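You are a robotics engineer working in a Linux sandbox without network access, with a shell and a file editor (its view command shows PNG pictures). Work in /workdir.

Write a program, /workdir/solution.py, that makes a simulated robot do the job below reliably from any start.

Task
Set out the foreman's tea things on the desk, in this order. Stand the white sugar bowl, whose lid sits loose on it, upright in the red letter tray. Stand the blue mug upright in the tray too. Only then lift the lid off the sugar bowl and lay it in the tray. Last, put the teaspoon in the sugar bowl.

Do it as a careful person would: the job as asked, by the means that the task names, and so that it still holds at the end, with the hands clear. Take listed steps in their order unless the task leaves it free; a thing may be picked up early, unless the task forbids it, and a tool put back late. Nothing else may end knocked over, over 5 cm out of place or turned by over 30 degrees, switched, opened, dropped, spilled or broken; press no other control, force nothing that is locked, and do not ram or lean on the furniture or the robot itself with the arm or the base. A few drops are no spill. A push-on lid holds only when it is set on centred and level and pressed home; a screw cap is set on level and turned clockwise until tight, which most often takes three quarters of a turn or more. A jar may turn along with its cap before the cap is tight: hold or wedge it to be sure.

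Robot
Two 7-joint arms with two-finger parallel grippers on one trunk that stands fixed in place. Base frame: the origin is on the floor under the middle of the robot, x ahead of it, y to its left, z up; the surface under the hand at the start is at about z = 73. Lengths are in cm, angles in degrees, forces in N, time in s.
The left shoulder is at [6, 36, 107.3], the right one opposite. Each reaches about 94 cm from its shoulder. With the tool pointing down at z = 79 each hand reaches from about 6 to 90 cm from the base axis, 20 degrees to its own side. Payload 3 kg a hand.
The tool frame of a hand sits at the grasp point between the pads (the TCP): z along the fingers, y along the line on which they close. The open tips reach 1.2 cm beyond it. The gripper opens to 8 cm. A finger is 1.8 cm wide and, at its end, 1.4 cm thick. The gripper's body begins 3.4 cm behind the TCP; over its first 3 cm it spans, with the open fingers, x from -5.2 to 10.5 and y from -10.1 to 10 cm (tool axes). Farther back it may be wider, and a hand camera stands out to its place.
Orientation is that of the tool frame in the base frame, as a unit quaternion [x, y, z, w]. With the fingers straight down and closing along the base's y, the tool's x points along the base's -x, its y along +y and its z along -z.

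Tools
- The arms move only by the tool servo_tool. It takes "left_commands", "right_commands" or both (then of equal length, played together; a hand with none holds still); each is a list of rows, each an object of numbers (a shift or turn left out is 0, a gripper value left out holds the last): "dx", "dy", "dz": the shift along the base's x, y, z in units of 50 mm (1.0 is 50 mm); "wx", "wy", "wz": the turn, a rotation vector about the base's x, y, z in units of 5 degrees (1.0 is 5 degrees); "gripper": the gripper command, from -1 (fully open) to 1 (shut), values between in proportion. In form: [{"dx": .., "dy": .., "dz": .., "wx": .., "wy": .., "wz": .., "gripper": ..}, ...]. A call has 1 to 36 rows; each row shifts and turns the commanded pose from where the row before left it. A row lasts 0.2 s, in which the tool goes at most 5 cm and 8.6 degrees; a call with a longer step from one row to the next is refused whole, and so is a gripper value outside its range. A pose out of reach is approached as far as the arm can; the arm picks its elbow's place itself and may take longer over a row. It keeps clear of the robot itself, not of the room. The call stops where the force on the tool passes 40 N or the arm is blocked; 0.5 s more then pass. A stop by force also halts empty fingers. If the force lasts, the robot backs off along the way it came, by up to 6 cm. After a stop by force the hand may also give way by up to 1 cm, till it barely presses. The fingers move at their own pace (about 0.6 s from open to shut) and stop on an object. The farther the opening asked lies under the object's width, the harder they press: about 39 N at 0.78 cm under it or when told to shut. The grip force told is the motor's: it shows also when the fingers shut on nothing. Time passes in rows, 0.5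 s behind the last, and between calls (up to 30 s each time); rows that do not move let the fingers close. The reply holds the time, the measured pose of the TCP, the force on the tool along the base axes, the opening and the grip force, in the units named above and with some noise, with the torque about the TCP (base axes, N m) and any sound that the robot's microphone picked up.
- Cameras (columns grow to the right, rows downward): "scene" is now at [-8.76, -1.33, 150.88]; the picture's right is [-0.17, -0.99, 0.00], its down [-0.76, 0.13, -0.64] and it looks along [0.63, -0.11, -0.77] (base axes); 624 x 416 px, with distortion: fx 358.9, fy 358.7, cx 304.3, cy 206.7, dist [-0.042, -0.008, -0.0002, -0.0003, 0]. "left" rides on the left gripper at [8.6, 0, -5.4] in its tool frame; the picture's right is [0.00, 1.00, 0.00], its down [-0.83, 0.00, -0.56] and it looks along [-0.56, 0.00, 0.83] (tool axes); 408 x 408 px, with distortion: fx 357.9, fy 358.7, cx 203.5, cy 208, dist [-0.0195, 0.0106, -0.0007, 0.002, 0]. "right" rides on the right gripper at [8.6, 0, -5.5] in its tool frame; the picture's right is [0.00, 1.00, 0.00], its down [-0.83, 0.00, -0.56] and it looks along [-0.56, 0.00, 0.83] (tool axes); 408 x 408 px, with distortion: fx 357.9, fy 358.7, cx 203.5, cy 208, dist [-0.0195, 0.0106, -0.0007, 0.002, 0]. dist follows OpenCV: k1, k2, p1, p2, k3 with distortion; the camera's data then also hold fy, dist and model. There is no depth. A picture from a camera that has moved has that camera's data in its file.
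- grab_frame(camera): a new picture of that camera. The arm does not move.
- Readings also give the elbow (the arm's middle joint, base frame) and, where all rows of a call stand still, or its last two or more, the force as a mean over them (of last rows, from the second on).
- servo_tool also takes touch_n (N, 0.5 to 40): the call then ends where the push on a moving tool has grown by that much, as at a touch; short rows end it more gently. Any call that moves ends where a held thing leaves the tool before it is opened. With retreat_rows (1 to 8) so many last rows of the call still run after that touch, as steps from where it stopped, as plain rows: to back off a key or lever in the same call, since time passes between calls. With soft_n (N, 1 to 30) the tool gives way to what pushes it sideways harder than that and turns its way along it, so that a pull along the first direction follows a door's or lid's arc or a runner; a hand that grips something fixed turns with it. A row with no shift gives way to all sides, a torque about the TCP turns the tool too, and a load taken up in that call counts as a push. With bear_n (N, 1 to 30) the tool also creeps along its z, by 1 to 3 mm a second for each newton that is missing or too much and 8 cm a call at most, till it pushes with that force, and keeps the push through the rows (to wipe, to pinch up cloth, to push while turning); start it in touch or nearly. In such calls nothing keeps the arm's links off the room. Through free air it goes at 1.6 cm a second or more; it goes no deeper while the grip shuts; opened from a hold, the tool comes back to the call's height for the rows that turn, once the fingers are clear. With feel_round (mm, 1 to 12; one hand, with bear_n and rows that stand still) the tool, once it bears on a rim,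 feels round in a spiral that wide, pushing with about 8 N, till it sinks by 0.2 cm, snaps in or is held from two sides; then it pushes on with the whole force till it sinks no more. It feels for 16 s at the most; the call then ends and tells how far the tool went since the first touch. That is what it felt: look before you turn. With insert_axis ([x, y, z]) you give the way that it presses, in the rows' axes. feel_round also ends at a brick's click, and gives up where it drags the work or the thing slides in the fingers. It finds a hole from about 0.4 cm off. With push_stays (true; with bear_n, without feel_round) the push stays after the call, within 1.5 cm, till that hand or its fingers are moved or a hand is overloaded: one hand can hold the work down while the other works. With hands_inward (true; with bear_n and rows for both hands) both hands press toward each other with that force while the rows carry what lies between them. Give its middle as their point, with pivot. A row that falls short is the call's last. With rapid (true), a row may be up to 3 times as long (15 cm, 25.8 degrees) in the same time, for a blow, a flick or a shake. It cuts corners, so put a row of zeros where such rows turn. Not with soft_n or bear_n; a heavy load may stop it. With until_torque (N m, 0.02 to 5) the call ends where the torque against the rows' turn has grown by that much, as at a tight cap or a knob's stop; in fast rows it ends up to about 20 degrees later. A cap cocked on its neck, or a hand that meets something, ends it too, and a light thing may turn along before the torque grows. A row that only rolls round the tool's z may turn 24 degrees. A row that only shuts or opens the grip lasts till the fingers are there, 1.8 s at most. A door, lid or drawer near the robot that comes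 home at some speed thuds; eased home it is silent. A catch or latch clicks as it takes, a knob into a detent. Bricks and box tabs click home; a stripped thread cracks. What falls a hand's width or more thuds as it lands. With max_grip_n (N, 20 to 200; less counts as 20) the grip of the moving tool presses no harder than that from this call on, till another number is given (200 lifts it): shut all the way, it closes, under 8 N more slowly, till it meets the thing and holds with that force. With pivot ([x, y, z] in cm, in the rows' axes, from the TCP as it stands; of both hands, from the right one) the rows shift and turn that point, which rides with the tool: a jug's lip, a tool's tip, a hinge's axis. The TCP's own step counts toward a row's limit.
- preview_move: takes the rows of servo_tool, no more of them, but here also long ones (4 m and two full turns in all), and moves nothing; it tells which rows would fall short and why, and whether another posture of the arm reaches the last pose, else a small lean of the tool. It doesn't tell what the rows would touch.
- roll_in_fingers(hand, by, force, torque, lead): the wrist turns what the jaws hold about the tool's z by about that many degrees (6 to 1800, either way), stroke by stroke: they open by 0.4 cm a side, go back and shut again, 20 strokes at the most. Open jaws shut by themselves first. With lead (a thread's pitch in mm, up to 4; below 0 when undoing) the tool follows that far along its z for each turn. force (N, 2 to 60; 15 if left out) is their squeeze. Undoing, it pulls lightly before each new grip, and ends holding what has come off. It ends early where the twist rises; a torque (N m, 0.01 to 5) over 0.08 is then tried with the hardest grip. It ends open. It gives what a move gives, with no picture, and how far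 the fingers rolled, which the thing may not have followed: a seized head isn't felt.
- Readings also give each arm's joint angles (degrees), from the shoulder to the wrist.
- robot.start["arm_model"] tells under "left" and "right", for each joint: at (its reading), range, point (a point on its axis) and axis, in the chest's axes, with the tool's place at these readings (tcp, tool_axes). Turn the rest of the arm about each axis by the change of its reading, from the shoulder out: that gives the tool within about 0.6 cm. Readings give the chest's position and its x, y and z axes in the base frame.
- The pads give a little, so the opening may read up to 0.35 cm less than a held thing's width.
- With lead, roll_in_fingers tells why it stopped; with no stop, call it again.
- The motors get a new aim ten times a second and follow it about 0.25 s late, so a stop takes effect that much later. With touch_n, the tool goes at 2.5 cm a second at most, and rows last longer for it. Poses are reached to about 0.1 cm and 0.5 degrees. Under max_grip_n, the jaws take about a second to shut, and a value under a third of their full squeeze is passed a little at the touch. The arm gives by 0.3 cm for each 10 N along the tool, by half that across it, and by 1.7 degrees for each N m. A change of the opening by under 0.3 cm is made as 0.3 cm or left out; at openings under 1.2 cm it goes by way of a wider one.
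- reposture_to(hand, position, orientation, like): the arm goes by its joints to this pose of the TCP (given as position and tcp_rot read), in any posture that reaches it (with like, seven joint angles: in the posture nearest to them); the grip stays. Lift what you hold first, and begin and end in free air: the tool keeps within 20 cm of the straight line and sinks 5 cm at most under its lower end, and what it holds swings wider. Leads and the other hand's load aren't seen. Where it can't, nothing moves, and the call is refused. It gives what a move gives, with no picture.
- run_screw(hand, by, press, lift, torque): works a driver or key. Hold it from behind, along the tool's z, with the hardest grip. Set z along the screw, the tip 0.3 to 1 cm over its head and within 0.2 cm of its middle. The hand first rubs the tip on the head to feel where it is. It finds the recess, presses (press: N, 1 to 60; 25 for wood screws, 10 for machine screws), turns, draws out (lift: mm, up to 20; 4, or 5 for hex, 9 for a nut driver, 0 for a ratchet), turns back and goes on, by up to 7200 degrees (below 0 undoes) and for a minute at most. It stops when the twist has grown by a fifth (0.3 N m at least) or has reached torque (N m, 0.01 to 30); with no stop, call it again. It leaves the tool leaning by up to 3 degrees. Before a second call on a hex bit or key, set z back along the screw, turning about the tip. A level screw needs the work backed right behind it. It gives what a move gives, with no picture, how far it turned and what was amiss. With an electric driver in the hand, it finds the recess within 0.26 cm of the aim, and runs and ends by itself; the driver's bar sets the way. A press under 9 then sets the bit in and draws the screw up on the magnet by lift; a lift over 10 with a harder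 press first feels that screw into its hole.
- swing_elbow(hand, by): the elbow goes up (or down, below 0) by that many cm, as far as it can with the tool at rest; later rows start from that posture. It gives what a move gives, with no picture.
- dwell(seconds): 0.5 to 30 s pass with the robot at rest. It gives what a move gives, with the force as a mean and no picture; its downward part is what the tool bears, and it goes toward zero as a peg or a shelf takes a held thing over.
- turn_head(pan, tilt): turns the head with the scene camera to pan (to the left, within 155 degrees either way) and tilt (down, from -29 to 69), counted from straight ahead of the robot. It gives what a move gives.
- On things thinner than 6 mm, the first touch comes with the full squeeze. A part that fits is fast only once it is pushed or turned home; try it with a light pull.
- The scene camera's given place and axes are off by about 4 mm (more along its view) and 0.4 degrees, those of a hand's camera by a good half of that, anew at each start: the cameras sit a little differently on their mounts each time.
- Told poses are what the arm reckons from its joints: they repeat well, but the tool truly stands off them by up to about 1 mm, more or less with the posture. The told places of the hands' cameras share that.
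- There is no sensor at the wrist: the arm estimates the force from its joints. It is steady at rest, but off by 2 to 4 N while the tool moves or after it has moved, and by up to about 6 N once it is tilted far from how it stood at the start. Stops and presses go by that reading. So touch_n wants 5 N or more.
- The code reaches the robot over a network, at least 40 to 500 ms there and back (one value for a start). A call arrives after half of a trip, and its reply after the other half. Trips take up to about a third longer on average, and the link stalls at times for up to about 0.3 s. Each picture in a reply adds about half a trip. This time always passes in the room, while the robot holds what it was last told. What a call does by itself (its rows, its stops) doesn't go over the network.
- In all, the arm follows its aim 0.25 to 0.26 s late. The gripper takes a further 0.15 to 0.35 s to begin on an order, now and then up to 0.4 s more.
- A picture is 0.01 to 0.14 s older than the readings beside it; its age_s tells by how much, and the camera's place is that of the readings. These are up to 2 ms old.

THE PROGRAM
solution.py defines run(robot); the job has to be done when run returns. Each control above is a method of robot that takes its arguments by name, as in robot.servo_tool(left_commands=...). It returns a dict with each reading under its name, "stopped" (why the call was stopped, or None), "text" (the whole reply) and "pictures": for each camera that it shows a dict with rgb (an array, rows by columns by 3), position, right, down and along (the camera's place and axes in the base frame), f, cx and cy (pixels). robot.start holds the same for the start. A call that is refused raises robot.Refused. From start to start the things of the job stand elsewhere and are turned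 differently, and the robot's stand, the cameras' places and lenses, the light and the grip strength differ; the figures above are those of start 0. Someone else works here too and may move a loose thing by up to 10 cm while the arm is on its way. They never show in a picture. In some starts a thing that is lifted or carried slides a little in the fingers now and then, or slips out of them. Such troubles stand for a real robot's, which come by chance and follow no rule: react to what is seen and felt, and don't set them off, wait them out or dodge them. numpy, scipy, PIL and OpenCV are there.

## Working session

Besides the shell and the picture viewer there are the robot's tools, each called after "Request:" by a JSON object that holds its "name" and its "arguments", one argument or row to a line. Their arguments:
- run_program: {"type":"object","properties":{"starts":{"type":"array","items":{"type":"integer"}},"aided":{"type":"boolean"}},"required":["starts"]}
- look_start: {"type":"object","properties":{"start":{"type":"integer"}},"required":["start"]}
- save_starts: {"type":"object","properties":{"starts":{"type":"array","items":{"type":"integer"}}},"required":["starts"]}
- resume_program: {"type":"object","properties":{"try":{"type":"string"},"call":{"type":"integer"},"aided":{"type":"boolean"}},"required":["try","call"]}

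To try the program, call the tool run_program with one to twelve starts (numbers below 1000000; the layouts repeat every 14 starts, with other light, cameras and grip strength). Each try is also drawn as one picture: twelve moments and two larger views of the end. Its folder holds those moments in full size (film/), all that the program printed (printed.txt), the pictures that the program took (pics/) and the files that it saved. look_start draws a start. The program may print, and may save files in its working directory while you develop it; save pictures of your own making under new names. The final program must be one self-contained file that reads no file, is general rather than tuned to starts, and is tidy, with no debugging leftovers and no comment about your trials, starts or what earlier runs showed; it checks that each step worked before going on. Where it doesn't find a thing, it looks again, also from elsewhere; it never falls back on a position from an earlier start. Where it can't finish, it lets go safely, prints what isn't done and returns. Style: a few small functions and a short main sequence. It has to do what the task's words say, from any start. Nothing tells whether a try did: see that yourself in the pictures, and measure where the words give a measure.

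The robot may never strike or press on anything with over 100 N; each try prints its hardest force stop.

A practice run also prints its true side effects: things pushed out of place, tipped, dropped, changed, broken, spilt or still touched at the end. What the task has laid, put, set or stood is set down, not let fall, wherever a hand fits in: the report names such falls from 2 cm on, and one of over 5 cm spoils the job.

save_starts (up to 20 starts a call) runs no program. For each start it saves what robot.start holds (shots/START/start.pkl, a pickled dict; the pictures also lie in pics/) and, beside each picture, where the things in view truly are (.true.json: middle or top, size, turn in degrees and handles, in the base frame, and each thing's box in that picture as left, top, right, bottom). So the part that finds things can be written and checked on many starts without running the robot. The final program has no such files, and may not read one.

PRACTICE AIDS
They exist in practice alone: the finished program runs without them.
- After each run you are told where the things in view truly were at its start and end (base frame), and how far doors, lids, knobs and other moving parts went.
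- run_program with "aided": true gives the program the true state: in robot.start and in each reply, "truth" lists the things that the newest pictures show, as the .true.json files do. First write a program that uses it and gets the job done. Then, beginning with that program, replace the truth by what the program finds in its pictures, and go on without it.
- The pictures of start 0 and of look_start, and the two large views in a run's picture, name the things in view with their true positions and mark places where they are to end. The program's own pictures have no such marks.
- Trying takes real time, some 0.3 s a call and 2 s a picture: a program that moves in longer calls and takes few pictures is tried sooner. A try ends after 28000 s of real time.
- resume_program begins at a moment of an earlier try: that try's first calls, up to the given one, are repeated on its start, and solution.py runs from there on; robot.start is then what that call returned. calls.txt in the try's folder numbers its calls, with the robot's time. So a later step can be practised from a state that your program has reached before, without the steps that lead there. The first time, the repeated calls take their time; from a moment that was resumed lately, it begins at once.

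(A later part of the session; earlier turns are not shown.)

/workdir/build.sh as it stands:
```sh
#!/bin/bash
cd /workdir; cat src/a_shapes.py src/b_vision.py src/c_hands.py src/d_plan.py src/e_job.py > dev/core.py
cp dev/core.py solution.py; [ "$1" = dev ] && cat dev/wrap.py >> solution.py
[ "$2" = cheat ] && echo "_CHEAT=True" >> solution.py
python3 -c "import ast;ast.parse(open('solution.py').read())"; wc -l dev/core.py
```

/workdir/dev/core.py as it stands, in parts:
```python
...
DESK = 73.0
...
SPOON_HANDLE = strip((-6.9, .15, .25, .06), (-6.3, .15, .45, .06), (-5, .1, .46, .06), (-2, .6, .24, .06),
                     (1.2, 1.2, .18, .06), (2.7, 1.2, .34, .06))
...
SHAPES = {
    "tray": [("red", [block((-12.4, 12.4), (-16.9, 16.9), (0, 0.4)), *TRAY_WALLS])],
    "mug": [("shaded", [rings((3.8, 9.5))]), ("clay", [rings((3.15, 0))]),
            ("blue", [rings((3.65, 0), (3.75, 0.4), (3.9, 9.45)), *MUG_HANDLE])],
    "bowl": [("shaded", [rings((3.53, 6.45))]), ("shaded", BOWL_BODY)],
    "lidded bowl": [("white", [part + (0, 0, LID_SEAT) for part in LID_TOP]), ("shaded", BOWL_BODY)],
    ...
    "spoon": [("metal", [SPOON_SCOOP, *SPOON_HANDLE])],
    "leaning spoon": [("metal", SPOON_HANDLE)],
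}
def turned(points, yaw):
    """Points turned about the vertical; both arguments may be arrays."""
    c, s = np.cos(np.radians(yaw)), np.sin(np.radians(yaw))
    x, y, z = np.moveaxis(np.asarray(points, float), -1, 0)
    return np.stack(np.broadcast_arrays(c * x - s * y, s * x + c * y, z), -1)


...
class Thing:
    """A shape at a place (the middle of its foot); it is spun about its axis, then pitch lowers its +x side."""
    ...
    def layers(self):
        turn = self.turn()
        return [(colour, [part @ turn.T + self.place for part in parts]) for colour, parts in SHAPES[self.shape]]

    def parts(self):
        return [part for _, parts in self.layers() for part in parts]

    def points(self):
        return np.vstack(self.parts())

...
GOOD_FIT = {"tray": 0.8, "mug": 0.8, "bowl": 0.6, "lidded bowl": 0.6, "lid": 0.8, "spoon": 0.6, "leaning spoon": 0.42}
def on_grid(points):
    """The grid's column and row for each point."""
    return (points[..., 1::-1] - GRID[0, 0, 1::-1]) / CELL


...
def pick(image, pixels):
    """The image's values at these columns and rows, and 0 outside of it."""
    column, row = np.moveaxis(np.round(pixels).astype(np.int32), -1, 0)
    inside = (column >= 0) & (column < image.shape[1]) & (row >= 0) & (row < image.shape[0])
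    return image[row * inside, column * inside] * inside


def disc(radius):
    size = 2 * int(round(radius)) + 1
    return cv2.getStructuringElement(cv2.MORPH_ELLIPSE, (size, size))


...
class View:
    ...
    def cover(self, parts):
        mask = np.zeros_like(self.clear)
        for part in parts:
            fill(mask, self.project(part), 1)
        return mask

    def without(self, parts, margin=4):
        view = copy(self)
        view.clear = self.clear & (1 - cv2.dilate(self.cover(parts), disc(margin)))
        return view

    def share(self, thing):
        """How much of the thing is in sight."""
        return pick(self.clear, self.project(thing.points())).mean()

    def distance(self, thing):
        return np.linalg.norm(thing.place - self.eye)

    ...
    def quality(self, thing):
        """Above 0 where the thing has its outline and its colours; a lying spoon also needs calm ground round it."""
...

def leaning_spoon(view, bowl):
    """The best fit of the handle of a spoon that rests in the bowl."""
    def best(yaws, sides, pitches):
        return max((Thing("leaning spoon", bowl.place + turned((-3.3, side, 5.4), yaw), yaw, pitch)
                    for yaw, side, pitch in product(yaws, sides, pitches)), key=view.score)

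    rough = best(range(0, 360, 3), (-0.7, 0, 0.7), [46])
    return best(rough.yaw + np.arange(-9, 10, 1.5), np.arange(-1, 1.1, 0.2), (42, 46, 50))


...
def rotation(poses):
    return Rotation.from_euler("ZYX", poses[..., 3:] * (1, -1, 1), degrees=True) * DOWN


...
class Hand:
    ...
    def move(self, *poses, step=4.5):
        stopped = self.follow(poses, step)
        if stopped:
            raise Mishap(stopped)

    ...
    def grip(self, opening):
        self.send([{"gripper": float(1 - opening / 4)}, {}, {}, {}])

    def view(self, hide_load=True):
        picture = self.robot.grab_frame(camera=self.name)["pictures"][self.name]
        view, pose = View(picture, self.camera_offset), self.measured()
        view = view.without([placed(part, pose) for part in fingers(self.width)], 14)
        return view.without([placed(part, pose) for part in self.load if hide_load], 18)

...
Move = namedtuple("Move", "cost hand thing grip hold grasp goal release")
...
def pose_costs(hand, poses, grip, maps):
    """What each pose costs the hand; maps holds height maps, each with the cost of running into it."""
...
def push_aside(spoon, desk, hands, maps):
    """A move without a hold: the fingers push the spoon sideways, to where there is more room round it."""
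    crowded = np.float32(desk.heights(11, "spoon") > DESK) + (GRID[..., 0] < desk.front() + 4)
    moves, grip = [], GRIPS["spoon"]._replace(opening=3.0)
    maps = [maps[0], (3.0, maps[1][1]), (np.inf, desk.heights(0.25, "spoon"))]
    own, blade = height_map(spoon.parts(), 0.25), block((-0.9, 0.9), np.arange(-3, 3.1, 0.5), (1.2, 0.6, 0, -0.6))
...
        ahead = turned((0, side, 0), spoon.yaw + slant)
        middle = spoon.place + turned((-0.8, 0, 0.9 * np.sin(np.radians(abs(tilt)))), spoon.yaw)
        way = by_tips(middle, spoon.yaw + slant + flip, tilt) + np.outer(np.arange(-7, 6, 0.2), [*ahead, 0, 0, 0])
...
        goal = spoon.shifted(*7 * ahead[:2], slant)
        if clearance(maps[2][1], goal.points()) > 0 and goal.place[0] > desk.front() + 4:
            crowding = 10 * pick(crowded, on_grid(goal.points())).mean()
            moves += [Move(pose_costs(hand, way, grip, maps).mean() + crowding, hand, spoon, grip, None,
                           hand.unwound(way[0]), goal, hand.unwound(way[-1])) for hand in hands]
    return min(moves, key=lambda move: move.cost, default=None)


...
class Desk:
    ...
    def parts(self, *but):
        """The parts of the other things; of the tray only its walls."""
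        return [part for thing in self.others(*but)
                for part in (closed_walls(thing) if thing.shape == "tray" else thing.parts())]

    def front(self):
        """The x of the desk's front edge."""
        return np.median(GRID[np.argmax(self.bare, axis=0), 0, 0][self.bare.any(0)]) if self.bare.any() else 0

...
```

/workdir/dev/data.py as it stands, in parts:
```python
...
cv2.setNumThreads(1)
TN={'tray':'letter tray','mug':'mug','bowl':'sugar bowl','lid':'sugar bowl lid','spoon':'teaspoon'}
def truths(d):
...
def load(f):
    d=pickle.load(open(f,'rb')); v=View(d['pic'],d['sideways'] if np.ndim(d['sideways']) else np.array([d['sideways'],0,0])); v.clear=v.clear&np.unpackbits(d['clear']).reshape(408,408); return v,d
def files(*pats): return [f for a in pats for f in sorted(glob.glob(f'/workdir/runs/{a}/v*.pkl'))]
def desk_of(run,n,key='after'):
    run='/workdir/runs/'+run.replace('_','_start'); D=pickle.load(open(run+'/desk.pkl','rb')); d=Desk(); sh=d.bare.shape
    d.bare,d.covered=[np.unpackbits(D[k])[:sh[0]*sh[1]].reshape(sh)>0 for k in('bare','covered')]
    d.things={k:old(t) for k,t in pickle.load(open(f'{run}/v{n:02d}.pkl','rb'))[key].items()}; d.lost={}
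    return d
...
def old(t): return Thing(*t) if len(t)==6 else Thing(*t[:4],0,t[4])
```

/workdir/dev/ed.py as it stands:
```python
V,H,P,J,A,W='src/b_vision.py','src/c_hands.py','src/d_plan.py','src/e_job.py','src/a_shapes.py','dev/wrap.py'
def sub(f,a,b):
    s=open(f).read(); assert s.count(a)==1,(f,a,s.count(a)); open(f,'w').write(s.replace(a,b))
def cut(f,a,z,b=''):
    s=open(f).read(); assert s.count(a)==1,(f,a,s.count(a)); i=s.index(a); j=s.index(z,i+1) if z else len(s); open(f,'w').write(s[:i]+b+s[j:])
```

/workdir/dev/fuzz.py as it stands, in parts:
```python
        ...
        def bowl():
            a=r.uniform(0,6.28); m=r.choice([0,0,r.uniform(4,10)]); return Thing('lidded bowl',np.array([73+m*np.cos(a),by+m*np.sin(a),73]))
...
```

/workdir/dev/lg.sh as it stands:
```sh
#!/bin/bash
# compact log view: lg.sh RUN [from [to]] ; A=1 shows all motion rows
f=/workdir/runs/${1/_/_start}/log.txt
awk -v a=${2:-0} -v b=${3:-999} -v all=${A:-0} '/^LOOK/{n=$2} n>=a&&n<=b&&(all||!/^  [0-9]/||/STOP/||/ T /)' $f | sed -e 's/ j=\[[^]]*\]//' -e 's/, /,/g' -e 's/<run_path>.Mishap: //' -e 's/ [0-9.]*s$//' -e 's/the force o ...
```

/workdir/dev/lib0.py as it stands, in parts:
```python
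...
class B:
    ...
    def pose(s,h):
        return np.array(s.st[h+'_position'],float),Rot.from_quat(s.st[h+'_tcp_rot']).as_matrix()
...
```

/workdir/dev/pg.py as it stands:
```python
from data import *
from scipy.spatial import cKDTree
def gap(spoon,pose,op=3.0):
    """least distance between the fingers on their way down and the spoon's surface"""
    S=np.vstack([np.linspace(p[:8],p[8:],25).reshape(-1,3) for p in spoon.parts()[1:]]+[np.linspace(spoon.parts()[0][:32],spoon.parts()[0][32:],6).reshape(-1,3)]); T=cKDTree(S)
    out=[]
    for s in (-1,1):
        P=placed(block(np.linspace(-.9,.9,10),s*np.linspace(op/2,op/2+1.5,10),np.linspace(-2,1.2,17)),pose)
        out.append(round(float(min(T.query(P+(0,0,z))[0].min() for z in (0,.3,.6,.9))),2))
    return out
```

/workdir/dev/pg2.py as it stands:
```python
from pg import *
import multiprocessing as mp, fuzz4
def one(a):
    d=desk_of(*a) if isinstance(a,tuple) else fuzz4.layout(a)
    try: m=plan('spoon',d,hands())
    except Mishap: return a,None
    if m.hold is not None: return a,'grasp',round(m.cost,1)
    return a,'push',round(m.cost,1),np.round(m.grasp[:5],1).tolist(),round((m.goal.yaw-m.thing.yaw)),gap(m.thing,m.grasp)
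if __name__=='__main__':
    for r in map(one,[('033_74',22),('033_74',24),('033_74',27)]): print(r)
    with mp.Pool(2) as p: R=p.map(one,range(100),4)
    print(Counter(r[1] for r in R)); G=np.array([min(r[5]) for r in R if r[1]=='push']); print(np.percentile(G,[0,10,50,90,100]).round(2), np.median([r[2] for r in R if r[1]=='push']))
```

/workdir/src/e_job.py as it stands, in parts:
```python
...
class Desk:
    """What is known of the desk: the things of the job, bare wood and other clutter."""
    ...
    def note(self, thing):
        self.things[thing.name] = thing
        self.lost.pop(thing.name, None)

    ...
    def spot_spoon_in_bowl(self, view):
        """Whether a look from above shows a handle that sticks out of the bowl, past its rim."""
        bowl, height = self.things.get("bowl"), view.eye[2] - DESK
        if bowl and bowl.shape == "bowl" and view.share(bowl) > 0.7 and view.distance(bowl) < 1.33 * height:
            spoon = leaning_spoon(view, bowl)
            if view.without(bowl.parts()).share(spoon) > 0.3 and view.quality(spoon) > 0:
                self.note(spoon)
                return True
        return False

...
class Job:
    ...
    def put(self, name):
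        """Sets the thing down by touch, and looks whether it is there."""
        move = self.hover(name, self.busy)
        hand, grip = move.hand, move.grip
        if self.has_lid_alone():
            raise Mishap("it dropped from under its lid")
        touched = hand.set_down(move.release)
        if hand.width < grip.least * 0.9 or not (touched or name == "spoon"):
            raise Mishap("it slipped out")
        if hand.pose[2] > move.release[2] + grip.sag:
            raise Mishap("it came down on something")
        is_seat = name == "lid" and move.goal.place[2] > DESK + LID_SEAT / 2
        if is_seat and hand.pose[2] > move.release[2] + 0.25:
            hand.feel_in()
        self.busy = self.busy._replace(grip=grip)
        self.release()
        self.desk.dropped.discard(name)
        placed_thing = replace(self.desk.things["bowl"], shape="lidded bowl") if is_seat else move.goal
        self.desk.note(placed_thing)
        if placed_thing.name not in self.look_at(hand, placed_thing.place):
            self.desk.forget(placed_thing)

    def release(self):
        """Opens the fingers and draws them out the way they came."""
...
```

```bash
cd /workdir/dev; cat > edge.py <<'E'
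from data import *
import multiprocessing as mp
for s,n in ((1,'left spoon'),(-1,'right spoon')):
    SHAPES[n]=[('metal',[(p[:,(0,2,1)]-(0,.6,-.5))*(1,s,1) for p in SPOON_HANDLE])]; GOOD_FIT[n]=0.42
def lean(view,bowl,shape):
    def best(yaws, sides, pitches):
        return max((Thing(shape, bowl.place + turned((-3.3, side, 5.4), yaw), yaw, pitch) for yaw, side, pitch in product(yaws, sides, pitches)), key=view.score)
    rough = best(range(0, 360, 3), (-0.7, 0, 0.7), [46])
    return best(rough.yaw + np.arange(-9, 10, 1.5), np.arange(-1, 1.1, 0.2), (42, 46, 50))
def one(f):
    d=pickle.load(open(f,'rb')); b=d['after'].get('bowl')
    if not b or b[0]!='bowl' or d['held']: return
    v,d=load(f); b=old(b); T={t['name']:t for t in d['truth']}; s=T.get('teaspoon')
    if not(v.share(b)>.7 and v.distance(b)<1.33*(v.eye[2]-DESK)): return
    inb=bool(s and np.hypot(*(s['centre'][:2]-b.place[:2]))<4 and s['centre'][2]>77)
    out=[]
    for sh in ('leaning spoon','left spoon','right spoon'):
        t=lean(v,b,sh); out.append(round(v.quality(t),2) if v.without(b.parts()).share(t)>.3 else -9)
    return f.split('/')[-2]+':'+f[-6:-4],inb,s and s['tilt'],round(v.distance(b)),out
if __name__=='__main__':
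    F=files('033_*','028_*','02[456]_*'); F=[f for f in F if int(f[-6:-4].replace('v',''))>15 and len(f.split('/')[-1])==7]
    with mp.Pool(2) as p: R=[r for r in p.map(one,F,8) if r]
    pickle.dump(R,open('edge.pkl','wb'))
    P=[r for r in R if r[1]]; N=[r for r in R if not r[1]]; print(len(P),len(N))
    print('pos, low:'); [print(r) for r in sorted(P,key=lambda r:r[4][0])[:14]]
    print('neg, high:'); [print(r) for r in sorted(N,key=lambda r:-max(r[4]))[:8]]
E
time python3 edge.py
```

```text
109 99
pos, low:
('033_start67:62', True, 91, 56, [-9, np.float64(-0.2), np.float64(-0.05)])
('033_start67:68', True, 91, 57, [-9, np.float64(-0.26), -9])
('033_start67:52', True, 91, 51, [np.float64(-0.43), np.float64(-0.3), np.float64(-0.4)])
('033_start67:96', True, 91, 51, [np.float64(-0.39), np.float64(-0.2), np.float64(-0.28)])
('033_start67:63', True, 91, 51, [np.float64(-0.38), np.float64(-0.24), np.float64(-0.26)])
('033_start67:57', True, 91, 57, [np.float64(-0.37), np.float64(-0.2), -9])
('033_start67:85', True, 91, 51, [np.float64(-0.37), np.float64(-0.21), np.float64(-0.31)])
('033_start67:84', True, 91, 56, [np.float64(-0.31), np.float64(-0.12), np.float64(-0.25)])
('033_start67:90', True, 91, 58, [np.float64(-0.31), np.float64(-0.15), -9])
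('033_start67:95', True, 91, 56, [np.float64(-0.31), np.float64(-0.15), np.float64(-0.01)])
('033_start67:46', True, 91, 57, [np.float64(-0.29), np.float64(-0.2), -9])
('033_start67:51', True, 91, 56, [np.float64(-0.28), np.float64(-0.1), np.float64(-0.03)])
('033_start67:74', True, 91, 51, [np.float64(-0.28), np.float64(-0.14), np.float64(-0.21)])
('033_start67:73', True, 91, 56, [np.float64(-0.26), np.float64(-0.12), np.float64(-0.05)])
neg, high:
('028_start46:22', False, 18, 52, [np.float64(-0.34), np.float64(-0.37), np.float64(-0.08)])
('028_start46:30', False, 18, 52, [np.float64(-0.34), np.float64(-0.37), np.float64(-0.08)])
('033_start74:22', False, 0, 51, [np.float64(-0.39), np.float64(-0.28), np.float64(-0.09)])
('033_start74:39', False, 176, 51, [np.float64(-0.35), np.float64(-0.31), np.float64(-0.09)])
('028_start46:24', False, 18, 52, [np.float64(-0.36), np.float64(-0.37), np.float64(-0.09)])
('028_start46:26', False, 18, 52, [np.float64(-0.35), np.float64(-0.38), np.float64(-0.09)])
('028_start46:27', False, 18, 52, [np.float64(-0.33), np.float64(-0.39), np.float64(-0.09)])
('028_start46:28', False, 18, 52, [np.float64(-0.32), np.float64(-0.38), np.float64(-0.09)])
real	3m42.145s
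user	7m11.817s
sys	0m3.603s
```

```bash
cd /workdir/dev; cat > edge2.py <<'E'
from data import *
R=pickle.load(open('edge.pkl','rb')); ims=[]
def inner(v,b):
    m=cv2.erode(v.cover(b.layers()[0][1]),disc(0.7*v.scale))&v.clear
    L=v.logs[...,1]; bh=cv2.morphologyEx(L,cv2.MORPH_BLACKHAT,disc(1.2*v.focal[0]/v.distance(b)))
    return round(cv2.mean(np.abs(v.edges),m)[0],2), round(cv2.mean(bh,m)[0],3)
for k in ((True,0),(True,1),(False,0),(False,1)):
    Q=[r for r in R if r[1]==k[0] and (not k[0] or (r[2]>80 and r[2]<100)==k[1]) and (k[0] or (r[3]<42)==k[1])]
    for near in (1,0):
        out=[]
        for r in Q:
            if (r[3]<42)!=near: continue
            run,n=r[0].split(':'); v,d=load(f'/workdir/runs/{run}/v{n}.pkl'); out.append((*inner(v,old(d['after']['bowl'])),max(r[4][1:]),r[4][0]))
        if out: print('in' if k[0] else 'out','edge' if k[0] and k[1] else '','near' if near else 'far',len(out),np.percentile(out,[0,50,100],axis=0).T.round(2).tolist())
E
python3 edge2.py
```

```text
in  near 29 [[0.46, 0.52, 0.58], [0.14, 0.19, 0.23], [0.17, 0.47, 0.57], [0.15, 0.41, 0.56]]
in  far 49 [[0.5, 0.62, 0.8], [0.1, 0.16, 0.25], [-0.1, 0.28, 0.48], [0.0, 0.21, 0.52]]
in edge near 6 [[0.4, 0.4, 0.41], [0.14, 0.14, 0.15], [0.11, 0.14, 0.18], [-0.19, -0.16, -0.14]]
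in edge far 25 [[0.45, 0.6, 0.64], [0.12, 0.13, 0.17], [-0.3, -0.1, 0.05], [-9.0, -0.28, -0.04]]
out  far 93 [[0.38, 0.48, 0.6], [0.04, 0.07, 0.12], [-9.0, -0.23, -0.08], [-9.0, -0.37, -0.18]]
out  near 6 [[0.34, 0.36, 0.44], [0.06, 0.07, 0.11], [-9.0, -9.0, -0.38], [-9.0, -0.44, -0.21]]
```

```bash
cd /workdir; PYTHONPATH=dev python3 - <<'E'
from ed import *
sub(A,'''    "leaning spoon": [("metal", SPOON_HANDLE)],''','''    "leaning spoon": [("metal", [(part[:, ::-1] - (0.6, 0, 0)) * (-1, 1, 1) for part in SPOON_HANDLE])],''')
sub(V,'''def leaning_spoon(view, bowl):
    """The best fit of the handle of a spoon that rests in the bowl."""
    def best(yaws, sides, pitches):
        return max((Thing("leaning spoon", bowl.place + turned((-3.3, side, 5.4), yaw), yaw, pitch)
                    for yaw, side, pitch in product(yaws, sides, pitches)), key=view.score)

    rough = best(range(0, 360, 3), (-0.7, 0, 0.7), [46])
    return best(rough.yaw + np.arange(-9, 10, 1.5), np.arange(-1, 1.1, 0.2), (42, 46, 50))
''','''def leaning_spoon(view, bowl, spin):
    """The best fit of the handle of a spoon that rests in the bowl, flat or spun onto its edge."""
    def best(yaws, sides, slopes):
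        return max((Thing("leaning spoon", bowl.place + turned((-2.87, side, 5.82), yaw), yaw, 90 + slope, spin)
                    for yaw, side, slope in product(yaws, sides, slopes)), key=view.score)

    rough = best(range(0, 360, 3), (-0.7, 0, 0.7), [46])
    return best(rough.yaw + np.arange(-9, 10, 1.5), np.arange(-1, 1.1, 0.2), (42, 46, 50))
''')
sub(J,'''            spoon = leaning_spoon(view, bowl)
            if view.without(bowl.parts()).share(spoon) > 0.3 and view.quality(spoon) > 0:
                self.note(spoon)
                return True
''','''            for spin in (0, 90, -90) if view.distance(bowl) < 42 else [0]:
                spoon = leaning_spoon(view, bowl, spin)
                if view.without(bowl.parts()).share(spoon) > 0.3 and view.quality(spoon) > 0:
                    self.note(spoon)
                    return True
''')
sub(J,'''        if hand.pose[2] > move.release[2] + grip.sag:
''','''        if hand.pose[2] > move.release[2] + grip.sag:
            hand.load += [part + rotation(hand.pose).inv().apply((0, 0, -4)) for part in hand.load]
''')
E
./build.sh dev; cd dev; cat > edge3.py <<'E'
from data import *
import multiprocessing as mp
R=pickle.load(open('edge.pkl','rb'))
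def one(r):
    run,n=r[0].split(':'); v,d=load(f'/workdir/runs/{run}/v{n}.pkl'); k=Desk(); k.note(old(d['after']['bowl'])); ok=k.spot_spoon_in_bowl(v)
    return r[1],bool(r[1] and 80<r[2]<100),r[3]<42,ok, round(v.quality(k.things['spoon'])-r[4][0],2) if ok else None
with mp.Pool(2) as p: Q=p.map(one,R,8)
print(Counter(q[:4] for q in Q)); print(np.percentile([q[4] for q in Q if q[3] and not q[1]],[0,50,100]),[q[4] for q in Q if q[3] and q[1]])
E
python3 edge3.py; grep -n "spoon" ../src/e_job.py | head -30
```

```text
1191 dev/core.py
Counter({(False, False, False, False): 93, (True, False, False, True): 49, (True, False, True, True): 29, (True, True, False, False): 25, (False, False, True, False): 6, (True, True, True, True): 6})
[-0.05  0.    0.03] [np.float64(0.25), np.float64(0.31), np.float64(0.3), np.float64(0.31), np.float64(0.3), np.float64(0.33)]
8:         "lid": "the lid is not in the tray", "spoon": "the teaspoon is not in the sugar bowl"}
15:        self.things, self.lost = {}, dict.fromkeys(("tray", "mug", "bowl", "spoon"))
59:        clutter = self.clutter(4.5 if thing.shape == "spoon" else 1.5)
67:        """Notes what is bare wood and what is not; the spoon is too narrow to pass for clutter."""
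68:        clear = view.without([part for thing in self.others("spoon") for part in thing.parts()], 8).clear
73:        """The parts that may hide the thing in the view; the tray's slots could also pass for a spoon."""
74:        if name == "spoon":
86:        if name == "spoon" or not known or view.quality(fits[0]) < 0.15:
108:    def spot_spoon_in_bowl(self, view):
113:                spoon = leaning_spoon(view, bowl, spin)
114:                if view.without(bowl.parts()).share(spoon) > 0.3 and view.quality(spoon) > 0:
115:                    self.note(spoon)
123:        for name in ("tray", "mug", "bowl", "lid", "spoon"):
126:            if name == "spoon" and (name in self.lost or self.is_done(name)) and self.spot_spoon_in_bowl(view):
137:        if name == "spoon":
231:        """Feels for the desk beside the spoon and pushes the spoon along."""
280:        if hand.width < grip.least * 0.9 or not (touched or name == "spoon"):
```

Request:
{"name": "run_program", "arguments": {
  "starts": [18,60,74,88],
  "aided": true
}}

```text
start 18: the program ran to its end; ended at 282 s after 136 calls; force stops 0; side effects: none; picture: runs/034_start18/film.png
truly, at the start (base frame, cm): sugar bowl middle [73.0, 13.0, 76.2], turned 180.0 degrees; card tray top [70.9, -12.6, 73.4], turned 84.0 degrees; mug middle [91.3, 24.2, 77.7], turned 107.0 degrees; sugar bowl lid middle [73.0, 13.0, 80.6], turned -180.0 degrees; teaspoon middle [60.2, 8.0, 73.7], turned -164.0 degrees; letter tray middle [70.9, -12.6, 76.2], turned 84.0 degrees
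truly, at the end (base frame, cm): sugar bowl middle [61.7, -11.8, 76.6], turned -144.0 degrees; card tray top [70.9, -12.6, 73.4], turned 84.0 degrees; mug middle [69.7, -6.5, 78.1], turned 149.0 degrees; sugar bowl lid middle [76.4, -19.2, 75.2], turned -136.0 degrees; teaspoon middle [61.3, -14.3, 79.1], turned 95.0 degrees
truly, parts that move: monitor power button slides from 0 (shut) to 2 (open) mm: -0 at the start, -0 to -0 on the way, -0 at the end; top foremans desk drawer slides from 0 (shut) to 525 (open) mm: 0 at the start, 0 to 0 on the way, 0 at the end; desk phone zero key slides from 0 (shut) to 2 (open) mm: -0 at the start, -0 to -0 on the way, -0 at the end; middle foremans desk drawer slides from 0 (shut) to 525 (open) mm: 0 at the start, 0 to 0 on the way, 0 at the end

start 60: the program ran to its end; ended at 278 s after 134 calls; force stops 0; side effects: none; picture: runs/034_start60/film.png
truly, at the start (base frame, cm): sugar bowl middle [73.0, 13.0, 76.2], turned 180.0 degrees; card tray top [70.9, -12.6, 73.4], turned 84.0 degrees; mug middle [91.3, 24.2, 77.7], turned 107.0 degrees; sugar bowl lid middle [73.0, 13.0, 80.6], turned 180.0 degrees; teaspoon middle [60.2, 8.0, 73.7], turned -164.0 degrees; letter tray middle [70.9, -12.6, 76.2], turned 84.0 degrees
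truly, at the end (base frame, cm): sugar bowl middle [61.2, -12.0, 76.6], turned -138.0 degrees; card tray top [70.9, -12.6, 73.4], turned 84.0 degrees; mug middle [72.7, -6.2, 78.1], turned 31.0 degrees; sugar bowl lid middle [76.2, -19.3, 75.2], turned -136.0 degrees; teaspoon middle [60.9, -14.6, 79.1], turned 99.0 degrees
truly, parts that move: monitor power button slides from 0 (shut) to 2 (open) mm: -0 at the start, -0 to -0 on the way, -0 at the end; top foremans desk drawer slides from 0 (shut) to 525 (open) mm: 0 at the start, 0 to 0 on the way, 0 at the end; desk phone zero key slides from 0 (shut) to 2 (open) mm: -0 at the start, -0 to -0 on the way, -0 at the end; middle foremans desk drawer slides from 0 (shut) to 525 (open) mm: 0 at the start, 0 to 0 on the way, 0 at the end

start 74: the program ran to its end; ended at 344 s after 157 calls; force stops 0; side effects: none; picture: runs/034_start74/film.png
truly, at the start (base frame, cm): sugar bowl middle [73.0, 13.0, 76.2], turned 180.0 degrees; card tray top [70.9, -12.6, 73.4], turned 84.0 degrees; mug middle [91.3, 24.2, 77.7], turned 107.0 degrees; sugar bowl lid middle [73.0, 13.0, 80.6], turned 180.0 degrees; teaspoon middle [60.2, 8.0, 73.7], turned -164.0 degrees; letter tray middle [70.9, -12.6, 76.2], turned 84.0 degrees
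truly, at the end (base frame, cm): sugar bowl middle [62.0, -11.8, 76.6], turned -113.0 degrees; card tray top [70.9, -12.6, 73.4], turned 84.0 degrees; mug middle [73.7, -6.2, 78.1], turned 31.0 degrees; sugar bowl lid middle [76.8, -19.2, 75.2], turned -108.0 degrees; teaspoon middle [61.9, -14.4, 79.1], turned 105.0 degrees
truly, parts that move: monitor power button slides from 0 (shut) to 2 (open) mm: -0 at the start, -0 to -0 on the way, -0 at the end; top foremans desk drawer slides from 0 (shut) to 525 (open) mm: 0 at the start, 0 to 0 on the way, 0 at the end; desk phone zero key slides from 0 (shut) to 2 (open) mm: -0 at the start, -0 to -0 on the way, -0 at the end; middle foremans desk drawer slides from 0 (shut) to 525 (open) mm: 0 at the start, 0 to 0 on the way, 0 at the end
bowl: it slid in the fingers

start 88: the program ran to its end; ended at 296 s after 144 calls; force stops 0; side effects: none; picture: runs/034_start88/film.png
truly, at the start (base frame, cm): sugar bowl middle [73.0, 13.0, 76.2], turned 180.0 degrees; card tray top [70.9, -12.6, 73.4], turned 84.0 degrees; mug middle [91.3, 24.2, 77.7], turned 107.0 degrees; sugar bowl lid middle [73.0, 13.0, 80.6], turned 180.0 degrees; teaspoon middle [60.2, 8.0, 73.7], turned -164.0 degrees; letter tray middle [70.9, -12.6, 76.2], turned 84.0 degrees
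truly, at the end (base frame, cm): sugar bowl middle [61.6, -11.6, 76.6], turned -143.0 degrees; card tray top [70.9, -12.6, 73.4], turned 84.0 degrees; mug middle [73.3, -6.6, 78.1], turned 19.0 degrees; sugar bowl lid middle [76.4, -19.3, 75.2], turned -137.0 degrees; teaspoon middle [61.1, -14.2, 79.1], turned 101.0 degrees
truly, parts that move: monitor power button slides from 0 (shut) to 2 (open) mm: -0 at the start, -0 to -0 on the way, -0 at the end; top foremans desk drawer slides from 0 (shut) to 525 (open) mm: 0 at the start, 0 to 0 on the way, 0 at the end; desk phone zero key slides from 0 (shut) to 2 (open) mm: -0 at the start, -0 to -0 on the way, -0 at the end; middle foremans desk drawer slides from 0 (shut) to 525 (open) mm: 0 at the start, 0 to 0 on the way, 0 at the end
mug: the mug is not to be seen
```

```bash
cd /workdir; for s in 18 60 74 88; do echo == $s; dev/lg.sh 034_$s | sed -n '/PLAN spoon/,$p' | grep -v ELBOW | sed -n '5,12p' | cut -c1-130; done; echo; dev/lg.sh 034_88 | grep -B5 -A3 MISHAP | cut -c1-140; dev/lg.sh 034_74 | grep -B5 -A12 MISHAP | cut -c1-140
```

```text
== 18
PLAN spoon left c=5.5 h=None g=[61.0,5.1,74.4,-93.1,15.0] r=[61.5,14.4,74.4,-93.1,15.0] goal=[60.8,15.1,73.0],177
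  196.1 l n=16 T [60.92,5.26,74.9,-92.88,14.96,-0.44] F=[-0.8,0.5,-0.6] w=2.96  
  198.0 l n=6 T [60.93,5.25,74.41,-92.9,14.88,-0.36] F=[-1.1,0.2,-1.5] w=2.96 STOP touch
MOVED spoon [60.2,8.0,73.7] -164.0 -> [59.2,15.6,73.7] -157.0 tilt 18
RELEASE spoon
LOOK 22 2.7s LOST ['spoon']
LOOK 23 1.4s | spoon q0.29 e=[0.04,0.1] -1
PLAN spoon left c=6.3 h=6 g=[61.7,16.7,74.5,22.2,-30.0] r=[61.7,-15.5,82.5,-90.0,26.0] goal=[61.7,-15.3,79.5],90
== 60
PLAN spoon left c=5.4 h=None g=[60.8,4.9,74.4,-93.0,15.0] r=[61.3,14.3,74.4,-93.0,15.0] goal=[60.6,15.0,73.0],177
  194.1 l n=16 T [60.66,5.07,74.84,-92.91,15.12,-0.27] F=[-0.6,-0.5,1.2] w=3.02  
  195.9 l n=6 T [60.6,5.06,74.42,-92.92,15.04,-0.19] F=[0.0,-1.1,1.8] w=3.02 STOP touch
MOVED spoon [60.2,8.0,73.7] -164.0 -> [58.5,15.4,73.7] -145.0 tilt 21
RELEASE spoon
LOOK 22 2.6s LOST ['spoon']
LOOK 23 1.9s | spoon q0.19 e=[0.05,0.07] -1
PLAN spoon left c=4.5 h=6 g=[60.7,16.9,74.5,33.6,-30.0] r=[61.2,-15.6,82.5,-90.0,26.0] goal=[61.2,-15.4,79.5],90
== 74
PLAN spoon left c=5.5 h=None g=[60.7,4.9,74.4,-93.4,15.0] r=[61.3,14.3,74.4,-93.4,15.0] goal=[60.6,15.0,73.0],177
  253.8 l n=7 T [60.67,5.04,74.88,-93.59,14.95,-0.02] F=[-0.4,-1.2,2.3] w=3.02  
  255.9 l n=6 T [60.66,5.06,74.38,-93.51,14.97,-0.03] F=[-1.3,-1.1,0.4] w=3.02 STOP touch
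MOVED spoon [60.2,8.0,73.7] -164.0 -> [58.7,15.5,73.7] -151.0 tilt 21
RELEASE spoon
LOOK 25 2.3s LOST ['spoon']
LOOK 26 1.6s | spoon q0.30 e=[0.04,0.16] -1
PLAN spoon left c=4.4 h=6 g=[61.0,16.9,74.5,27.8,-30.0] r=[62.0,-15.8,82.5,-90.0,26.0] goal=[62.0,-15.5,79.5],90
== 88
PLAN spoon left c=5.4 h=None g=[60.8,4.8,74.4,-93.4,15.0] r=[61.4,14.2,74.4,-93.4,15.0] goal=[60.6,14.9,73.0],177
  214.0 l n=16 T [60.8,4.94,74.79,-93.45,15.14,-0.52] F=[0.8,-1.4,1.3] w=3.04  
  215.7 l n=6 T [60.81,4.92,74.42,-93.47,15.14,-0.36] F=[-1.3,-0.9,-0.1] w=3.04 STOP touch
MOVED spoon [60.2,8.0,73.7] -164.0 -> [58.7,15.5,73.7] -148.0 tilt 21
RELEASE spoon
LOOK 26 2.1s LOST ['spoon']
LOOK 27 1.4s | spoon q0.24 e=[0.0,-0.0] -1
PLAN spoon left c=4.5 h=6 g=[60.9,16.8,74.5,31.1,-30.0] r=[61.5,-15.6,82.5,-90.0,26.0] goal=[61.5,-15.3,79.5],90

PLAN mug left c=10.2 h=56 g=[89.6,19.0,81.4,-23.8,25.0] r=[68.4,-5.6,81.8,-110.0,25.0] goal=[71.7,-7.4,73.4],20
LOOK 10 0.7s | mug q0.29 e=[-0.05,-0.02] 2
PLAN mug left c=8.9 h=56 g=[90.0,19.1,81.4,-21.5,25.0] r=[68.4,-5.6,81.8,-110.0,25.0] goal=[71.7,-7.4,73.4],20
MOVED mug [91.3,24.2,77.7] 107.0 -> [89.3,29.3,77.8] 108.0 tilt 0
LOOK 11 2.6s LOST ['mug']
MISHAP the mug is not to be seen
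MOVED mug [89.3,29.3,77.7] 108.0 -> [88.1,32.8,77.7] 108.0 tilt 0
ELBOW left [5.0,-37.0,-21.0,150.0,-13.0,66.0,-6.0] -> [-5.0,-35.0,-12.0,150.0,-8.0,65.0,-11.0] [40.1,47.0,108.1,0.2,-0.0,0.0] 1.0 None
LOOK 12 1.9s LOST ['mug']
LOOK 6 0.3s | lidded bowl q0.44 e=[0.04,0.0]
PLAN bowl left c=-0.4 h=1 g=[72.8,13.0,79.4,-60.0,10.0] r=[61.9,-11.7,79.8,-20.0,10.0] goal=[62.1,-11.7,73.4],340
  55.2 l n=13 T [71.53,15.25,79.8,-59.89,10.12,0.14] F=[-0.5,1.1,0.7] w=8.0  
  59.4 l n=6 T [72.82,13.02,79.12,-59.88,10.02,0.08] F=[-0.7,1.5,3.5] w=8.0 STOP touch
HELD bowl [72.9,12.9,76.5] 179.0 tilt 0 foot 73.2
MISHAP it slid in the fingers
HELD bowl [72.9,12.9,76.5] 179.0 tilt 0 foot 73.2
HELD bowl [72.9,12.9,76.5] 179.0 tilt 0 foot 73.2
HELD bowl [72.9,12.9,76.8] 179.0 tilt 0 foot 73.6
  69.1 l n=1 T [72.84,13.02,80.95,-59.86,9.88,-0.14] F=[0.1,-3.3,-3.4] w=7.69  
HELD bowl [72.9,12.9,76.3] 179.0 tilt 0 foot 73.0
  71.3 l n=12 T [72.8,13.02,80.36,-59.86,9.88,-0.14] F=[0.7,-1.2,-2.6] w=7.69 STOP touch
HELD bowl [72.9,12.9,76.3] 179.0 tilt 0 foot 73.0
  72.6 l n=9 T [72.82,13.0,80.36,-59.86,9.88,-0.14] F=[0.6,-1.7,-2.2] w=7.69 STOP touch
RELEASE bowl
HELD bowl [72.9,12.9,76.2] 179.0 tilt 0 foot 73.0
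ELBOW right [7.0,-9.0,18.0,115.0,3.0,74.0,24.0] -> [7.0,-9.0,18.0,115.0,3.0,74.0,24.0] [52.0,-12.9,116.0,0.0,-0.0,0.0] 1.0 None
LOOK 7 0.5s | lidded bowl q0.63 e=[-0.27,-0.11]
```

```bash
cd /workdir/dev; for m in -0.8 0.0 0.6 1.2; do sed "s/turned((-0.8, 0, 0.9/turned(($m, 0, 0.9/" core.py > /tmp/core_m.py; python3 - <<E
import sys,importlib.util
sp=importlib.util.spec_from_file_location('core','/tmp/core_m.py'); m=importlib.util.module_from_spec(sp); sys.modules['core']=m; sp.loader.exec_module(m)
from pg2 import *
print($m, desk_of('034_60',21).front())
for a in (('034_60',21),('034_18',21),('033_74',24)): print('  ',one(a)[1:])
E
done
```

```text
-0.8 55.0
   ('push', np.float64(6.2), [60.8, 4.9, 74.4, -93.0, 15.0], -20, [0.34, 2.57])
   ('push', np.float64(6.2), [61.0, 5.1, 74.4, -93.1, 15.0], -20, [0.34, 2.57])
   ('push', np.float64(6.2), [61.0, 5.3, 74.4, -92.2, 15.0], -20, [0.29, 2.39])
0.0 55.0
   ('push', np.float64(7.1), [60.0, 4.3, 74.5, -93.0, 25.0], -20, [0.37, 2.81])
   ('push', np.float64(6.4), [60.2, 4.6, 74.5, -93.1, 25.0], -20, [0.22, 2.64])
   ('push', np.float64(6.5), [60.3, 4.6, 74.5, -92.2, 25.0], -20, [0.22, 2.64])
0.6 55.0
   ('push', np.float64(7.2), [59.4, 4.3, 74.5, -93.0, 25.0], -20, [0.17, 2.61])
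   ('push', np.float64(7.2), [59.6, 4.3, 74.5, -93.1, 25.0], -20, [0.33, 2.77])
   ('push', np.float64(7.2), [59.7, 4.2, 74.4, -92.2, 15.0], -20, [0.29, 2.9])
1.2 55.0
   ('push', np.float64(7.3), [58.8, 3.7, 74.5, -93.0, 25.0], -20, [0.47, 2.91])
   ('push', np.float64(7.3), [59.1, 4.1, 74.5, -93.1, 25.0], -20, [0.32, 2.74])
   ('push', np.float64(7.2), [59.1, 4.0, 74.4, -92.2, 15.0], -20, [0.29, 2.88])
```

```bash
cd /workdir; PYTHONPATH=dev python3 - <<'E'
from ed import *
sub(P,'''    for side, flip, tilt, slant in product((-1, 1), (-90, 90), (0, 15, 25, -20, -32, -42), range(-40, 41, 10)):
''','''    tilts, slants = (0, 15, 25, -20, -32, -42), range(-40, 41, 10)
    for side, flip, off, tilt, slant in product((-1, 1), (-90, 90), (0, 1.6), tilts, slants):
''')
sub(P,'turned((-0.8, 0, 0.9','turned((0.6 - off, 0, 0.9')
sub(P,'''            crowding = 10 * pick(crowded, on_grid(goal.points())).mean()
            moves += [Move(pose_costs(hand, way, grip, maps).mean() + crowding, hand,''','''            cost = 10 * pick(crowded, on_grid(goal.points())).mean() + 1.5 * off
            moves += [Move(cost + pose_costs(hand, way, grip, maps).mean(), hand,''')
E
./build.sh dev; cd dev; time python3 pg2.py; sed -n '/^def push_aside/,/^def releases_of/p' core.py
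```

```text
1192 dev/core.py
(('033_74', 22), 'push', np.float64(7.1), [59.5, 4.3, 74.5, -94.2, 25.0], -20, [0.33, 2.77])
(('033_74', 24), 'push', np.float64(7.2), [59.7, 4.2, 74.4, -92.2, 15.0], -20, [0.29, 2.9])
(('033_74', 27), 'push', np.float64(7.7), [59.8, 4.3, 74.5, -88.9, 25.0], -20, [0.33, 2.77])
Counter({None: 55, 'push': 40, 'grasp': 5})
[0.1  0.19 0.36 0.59 0.64] 8.3
def push_aside(spoon, desk, hands, maps):
    """A move without a hold: the fingers push the spoon sideways, to where there is more room round it."""
    crowded = np.float32(desk.heights(11, "spoon") > DESK) + (GRID[..., 0] < desk.front() + 4)
    moves, grip = [], GRIPS["spoon"]._replace(opening=3.0)
    maps = [maps[0], (3.0, maps[1][1]), (np.inf, desk.heights(0.25, "spoon"))]
    own, blade = height_map(spoon.parts(), 0.25), block((-0.9, 0.9), np.arange(-3, 3.1, 0.5), (1.2, 0.6, 0, -0.6))
    tilts, slants = (0, 15, 25, -20, -32, -42), range(-40, 41, 10)
    for side, flip, off, tilt, slant in product((-1, 1), (-90, 90), (0, 1.6), tilts, slants):
        ahead = turned((0, side, 0), spoon.yaw + slant)
        middle = spoon.place + turned((0.6 - off, 0, 0.9 * np.sin(np.radians(abs(tilt)))), spoon.yaw)
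        way = by_tips(middle, spoon.yaw + slant + flip, tilt) + np.outer(np.arange(-7, 6, 0.2), [*ahead, 0, 0, 0])
        way = way[[np.argmax(clearance(own, placed(blade, way)) < 0) - 1, -20, -1]]
        goal = spoon.shifted(*7 * ahead[:2], slant)
        if clearance(maps[2][1], goal.points()) > 0 and goal.place[0] > desk.front() + 4:
            cost = 10 * pick(crowded, on_grid(goal.points())).mean() + 1.5 * off
            moves += [Move(cost + pose_costs(hand, way, grip, maps).mean(), hand, spoon, grip, None,
                           hand.unwound(way[0]), goal, hand.unwound(way[-1])) for hand in hands]
    return min(moves, key=lambda move: move.cost, default=None)


def releases_of(thing, desk, hands, maps):
real	1m22.812s
user	2m36.548s
sys	0m1.732s
```

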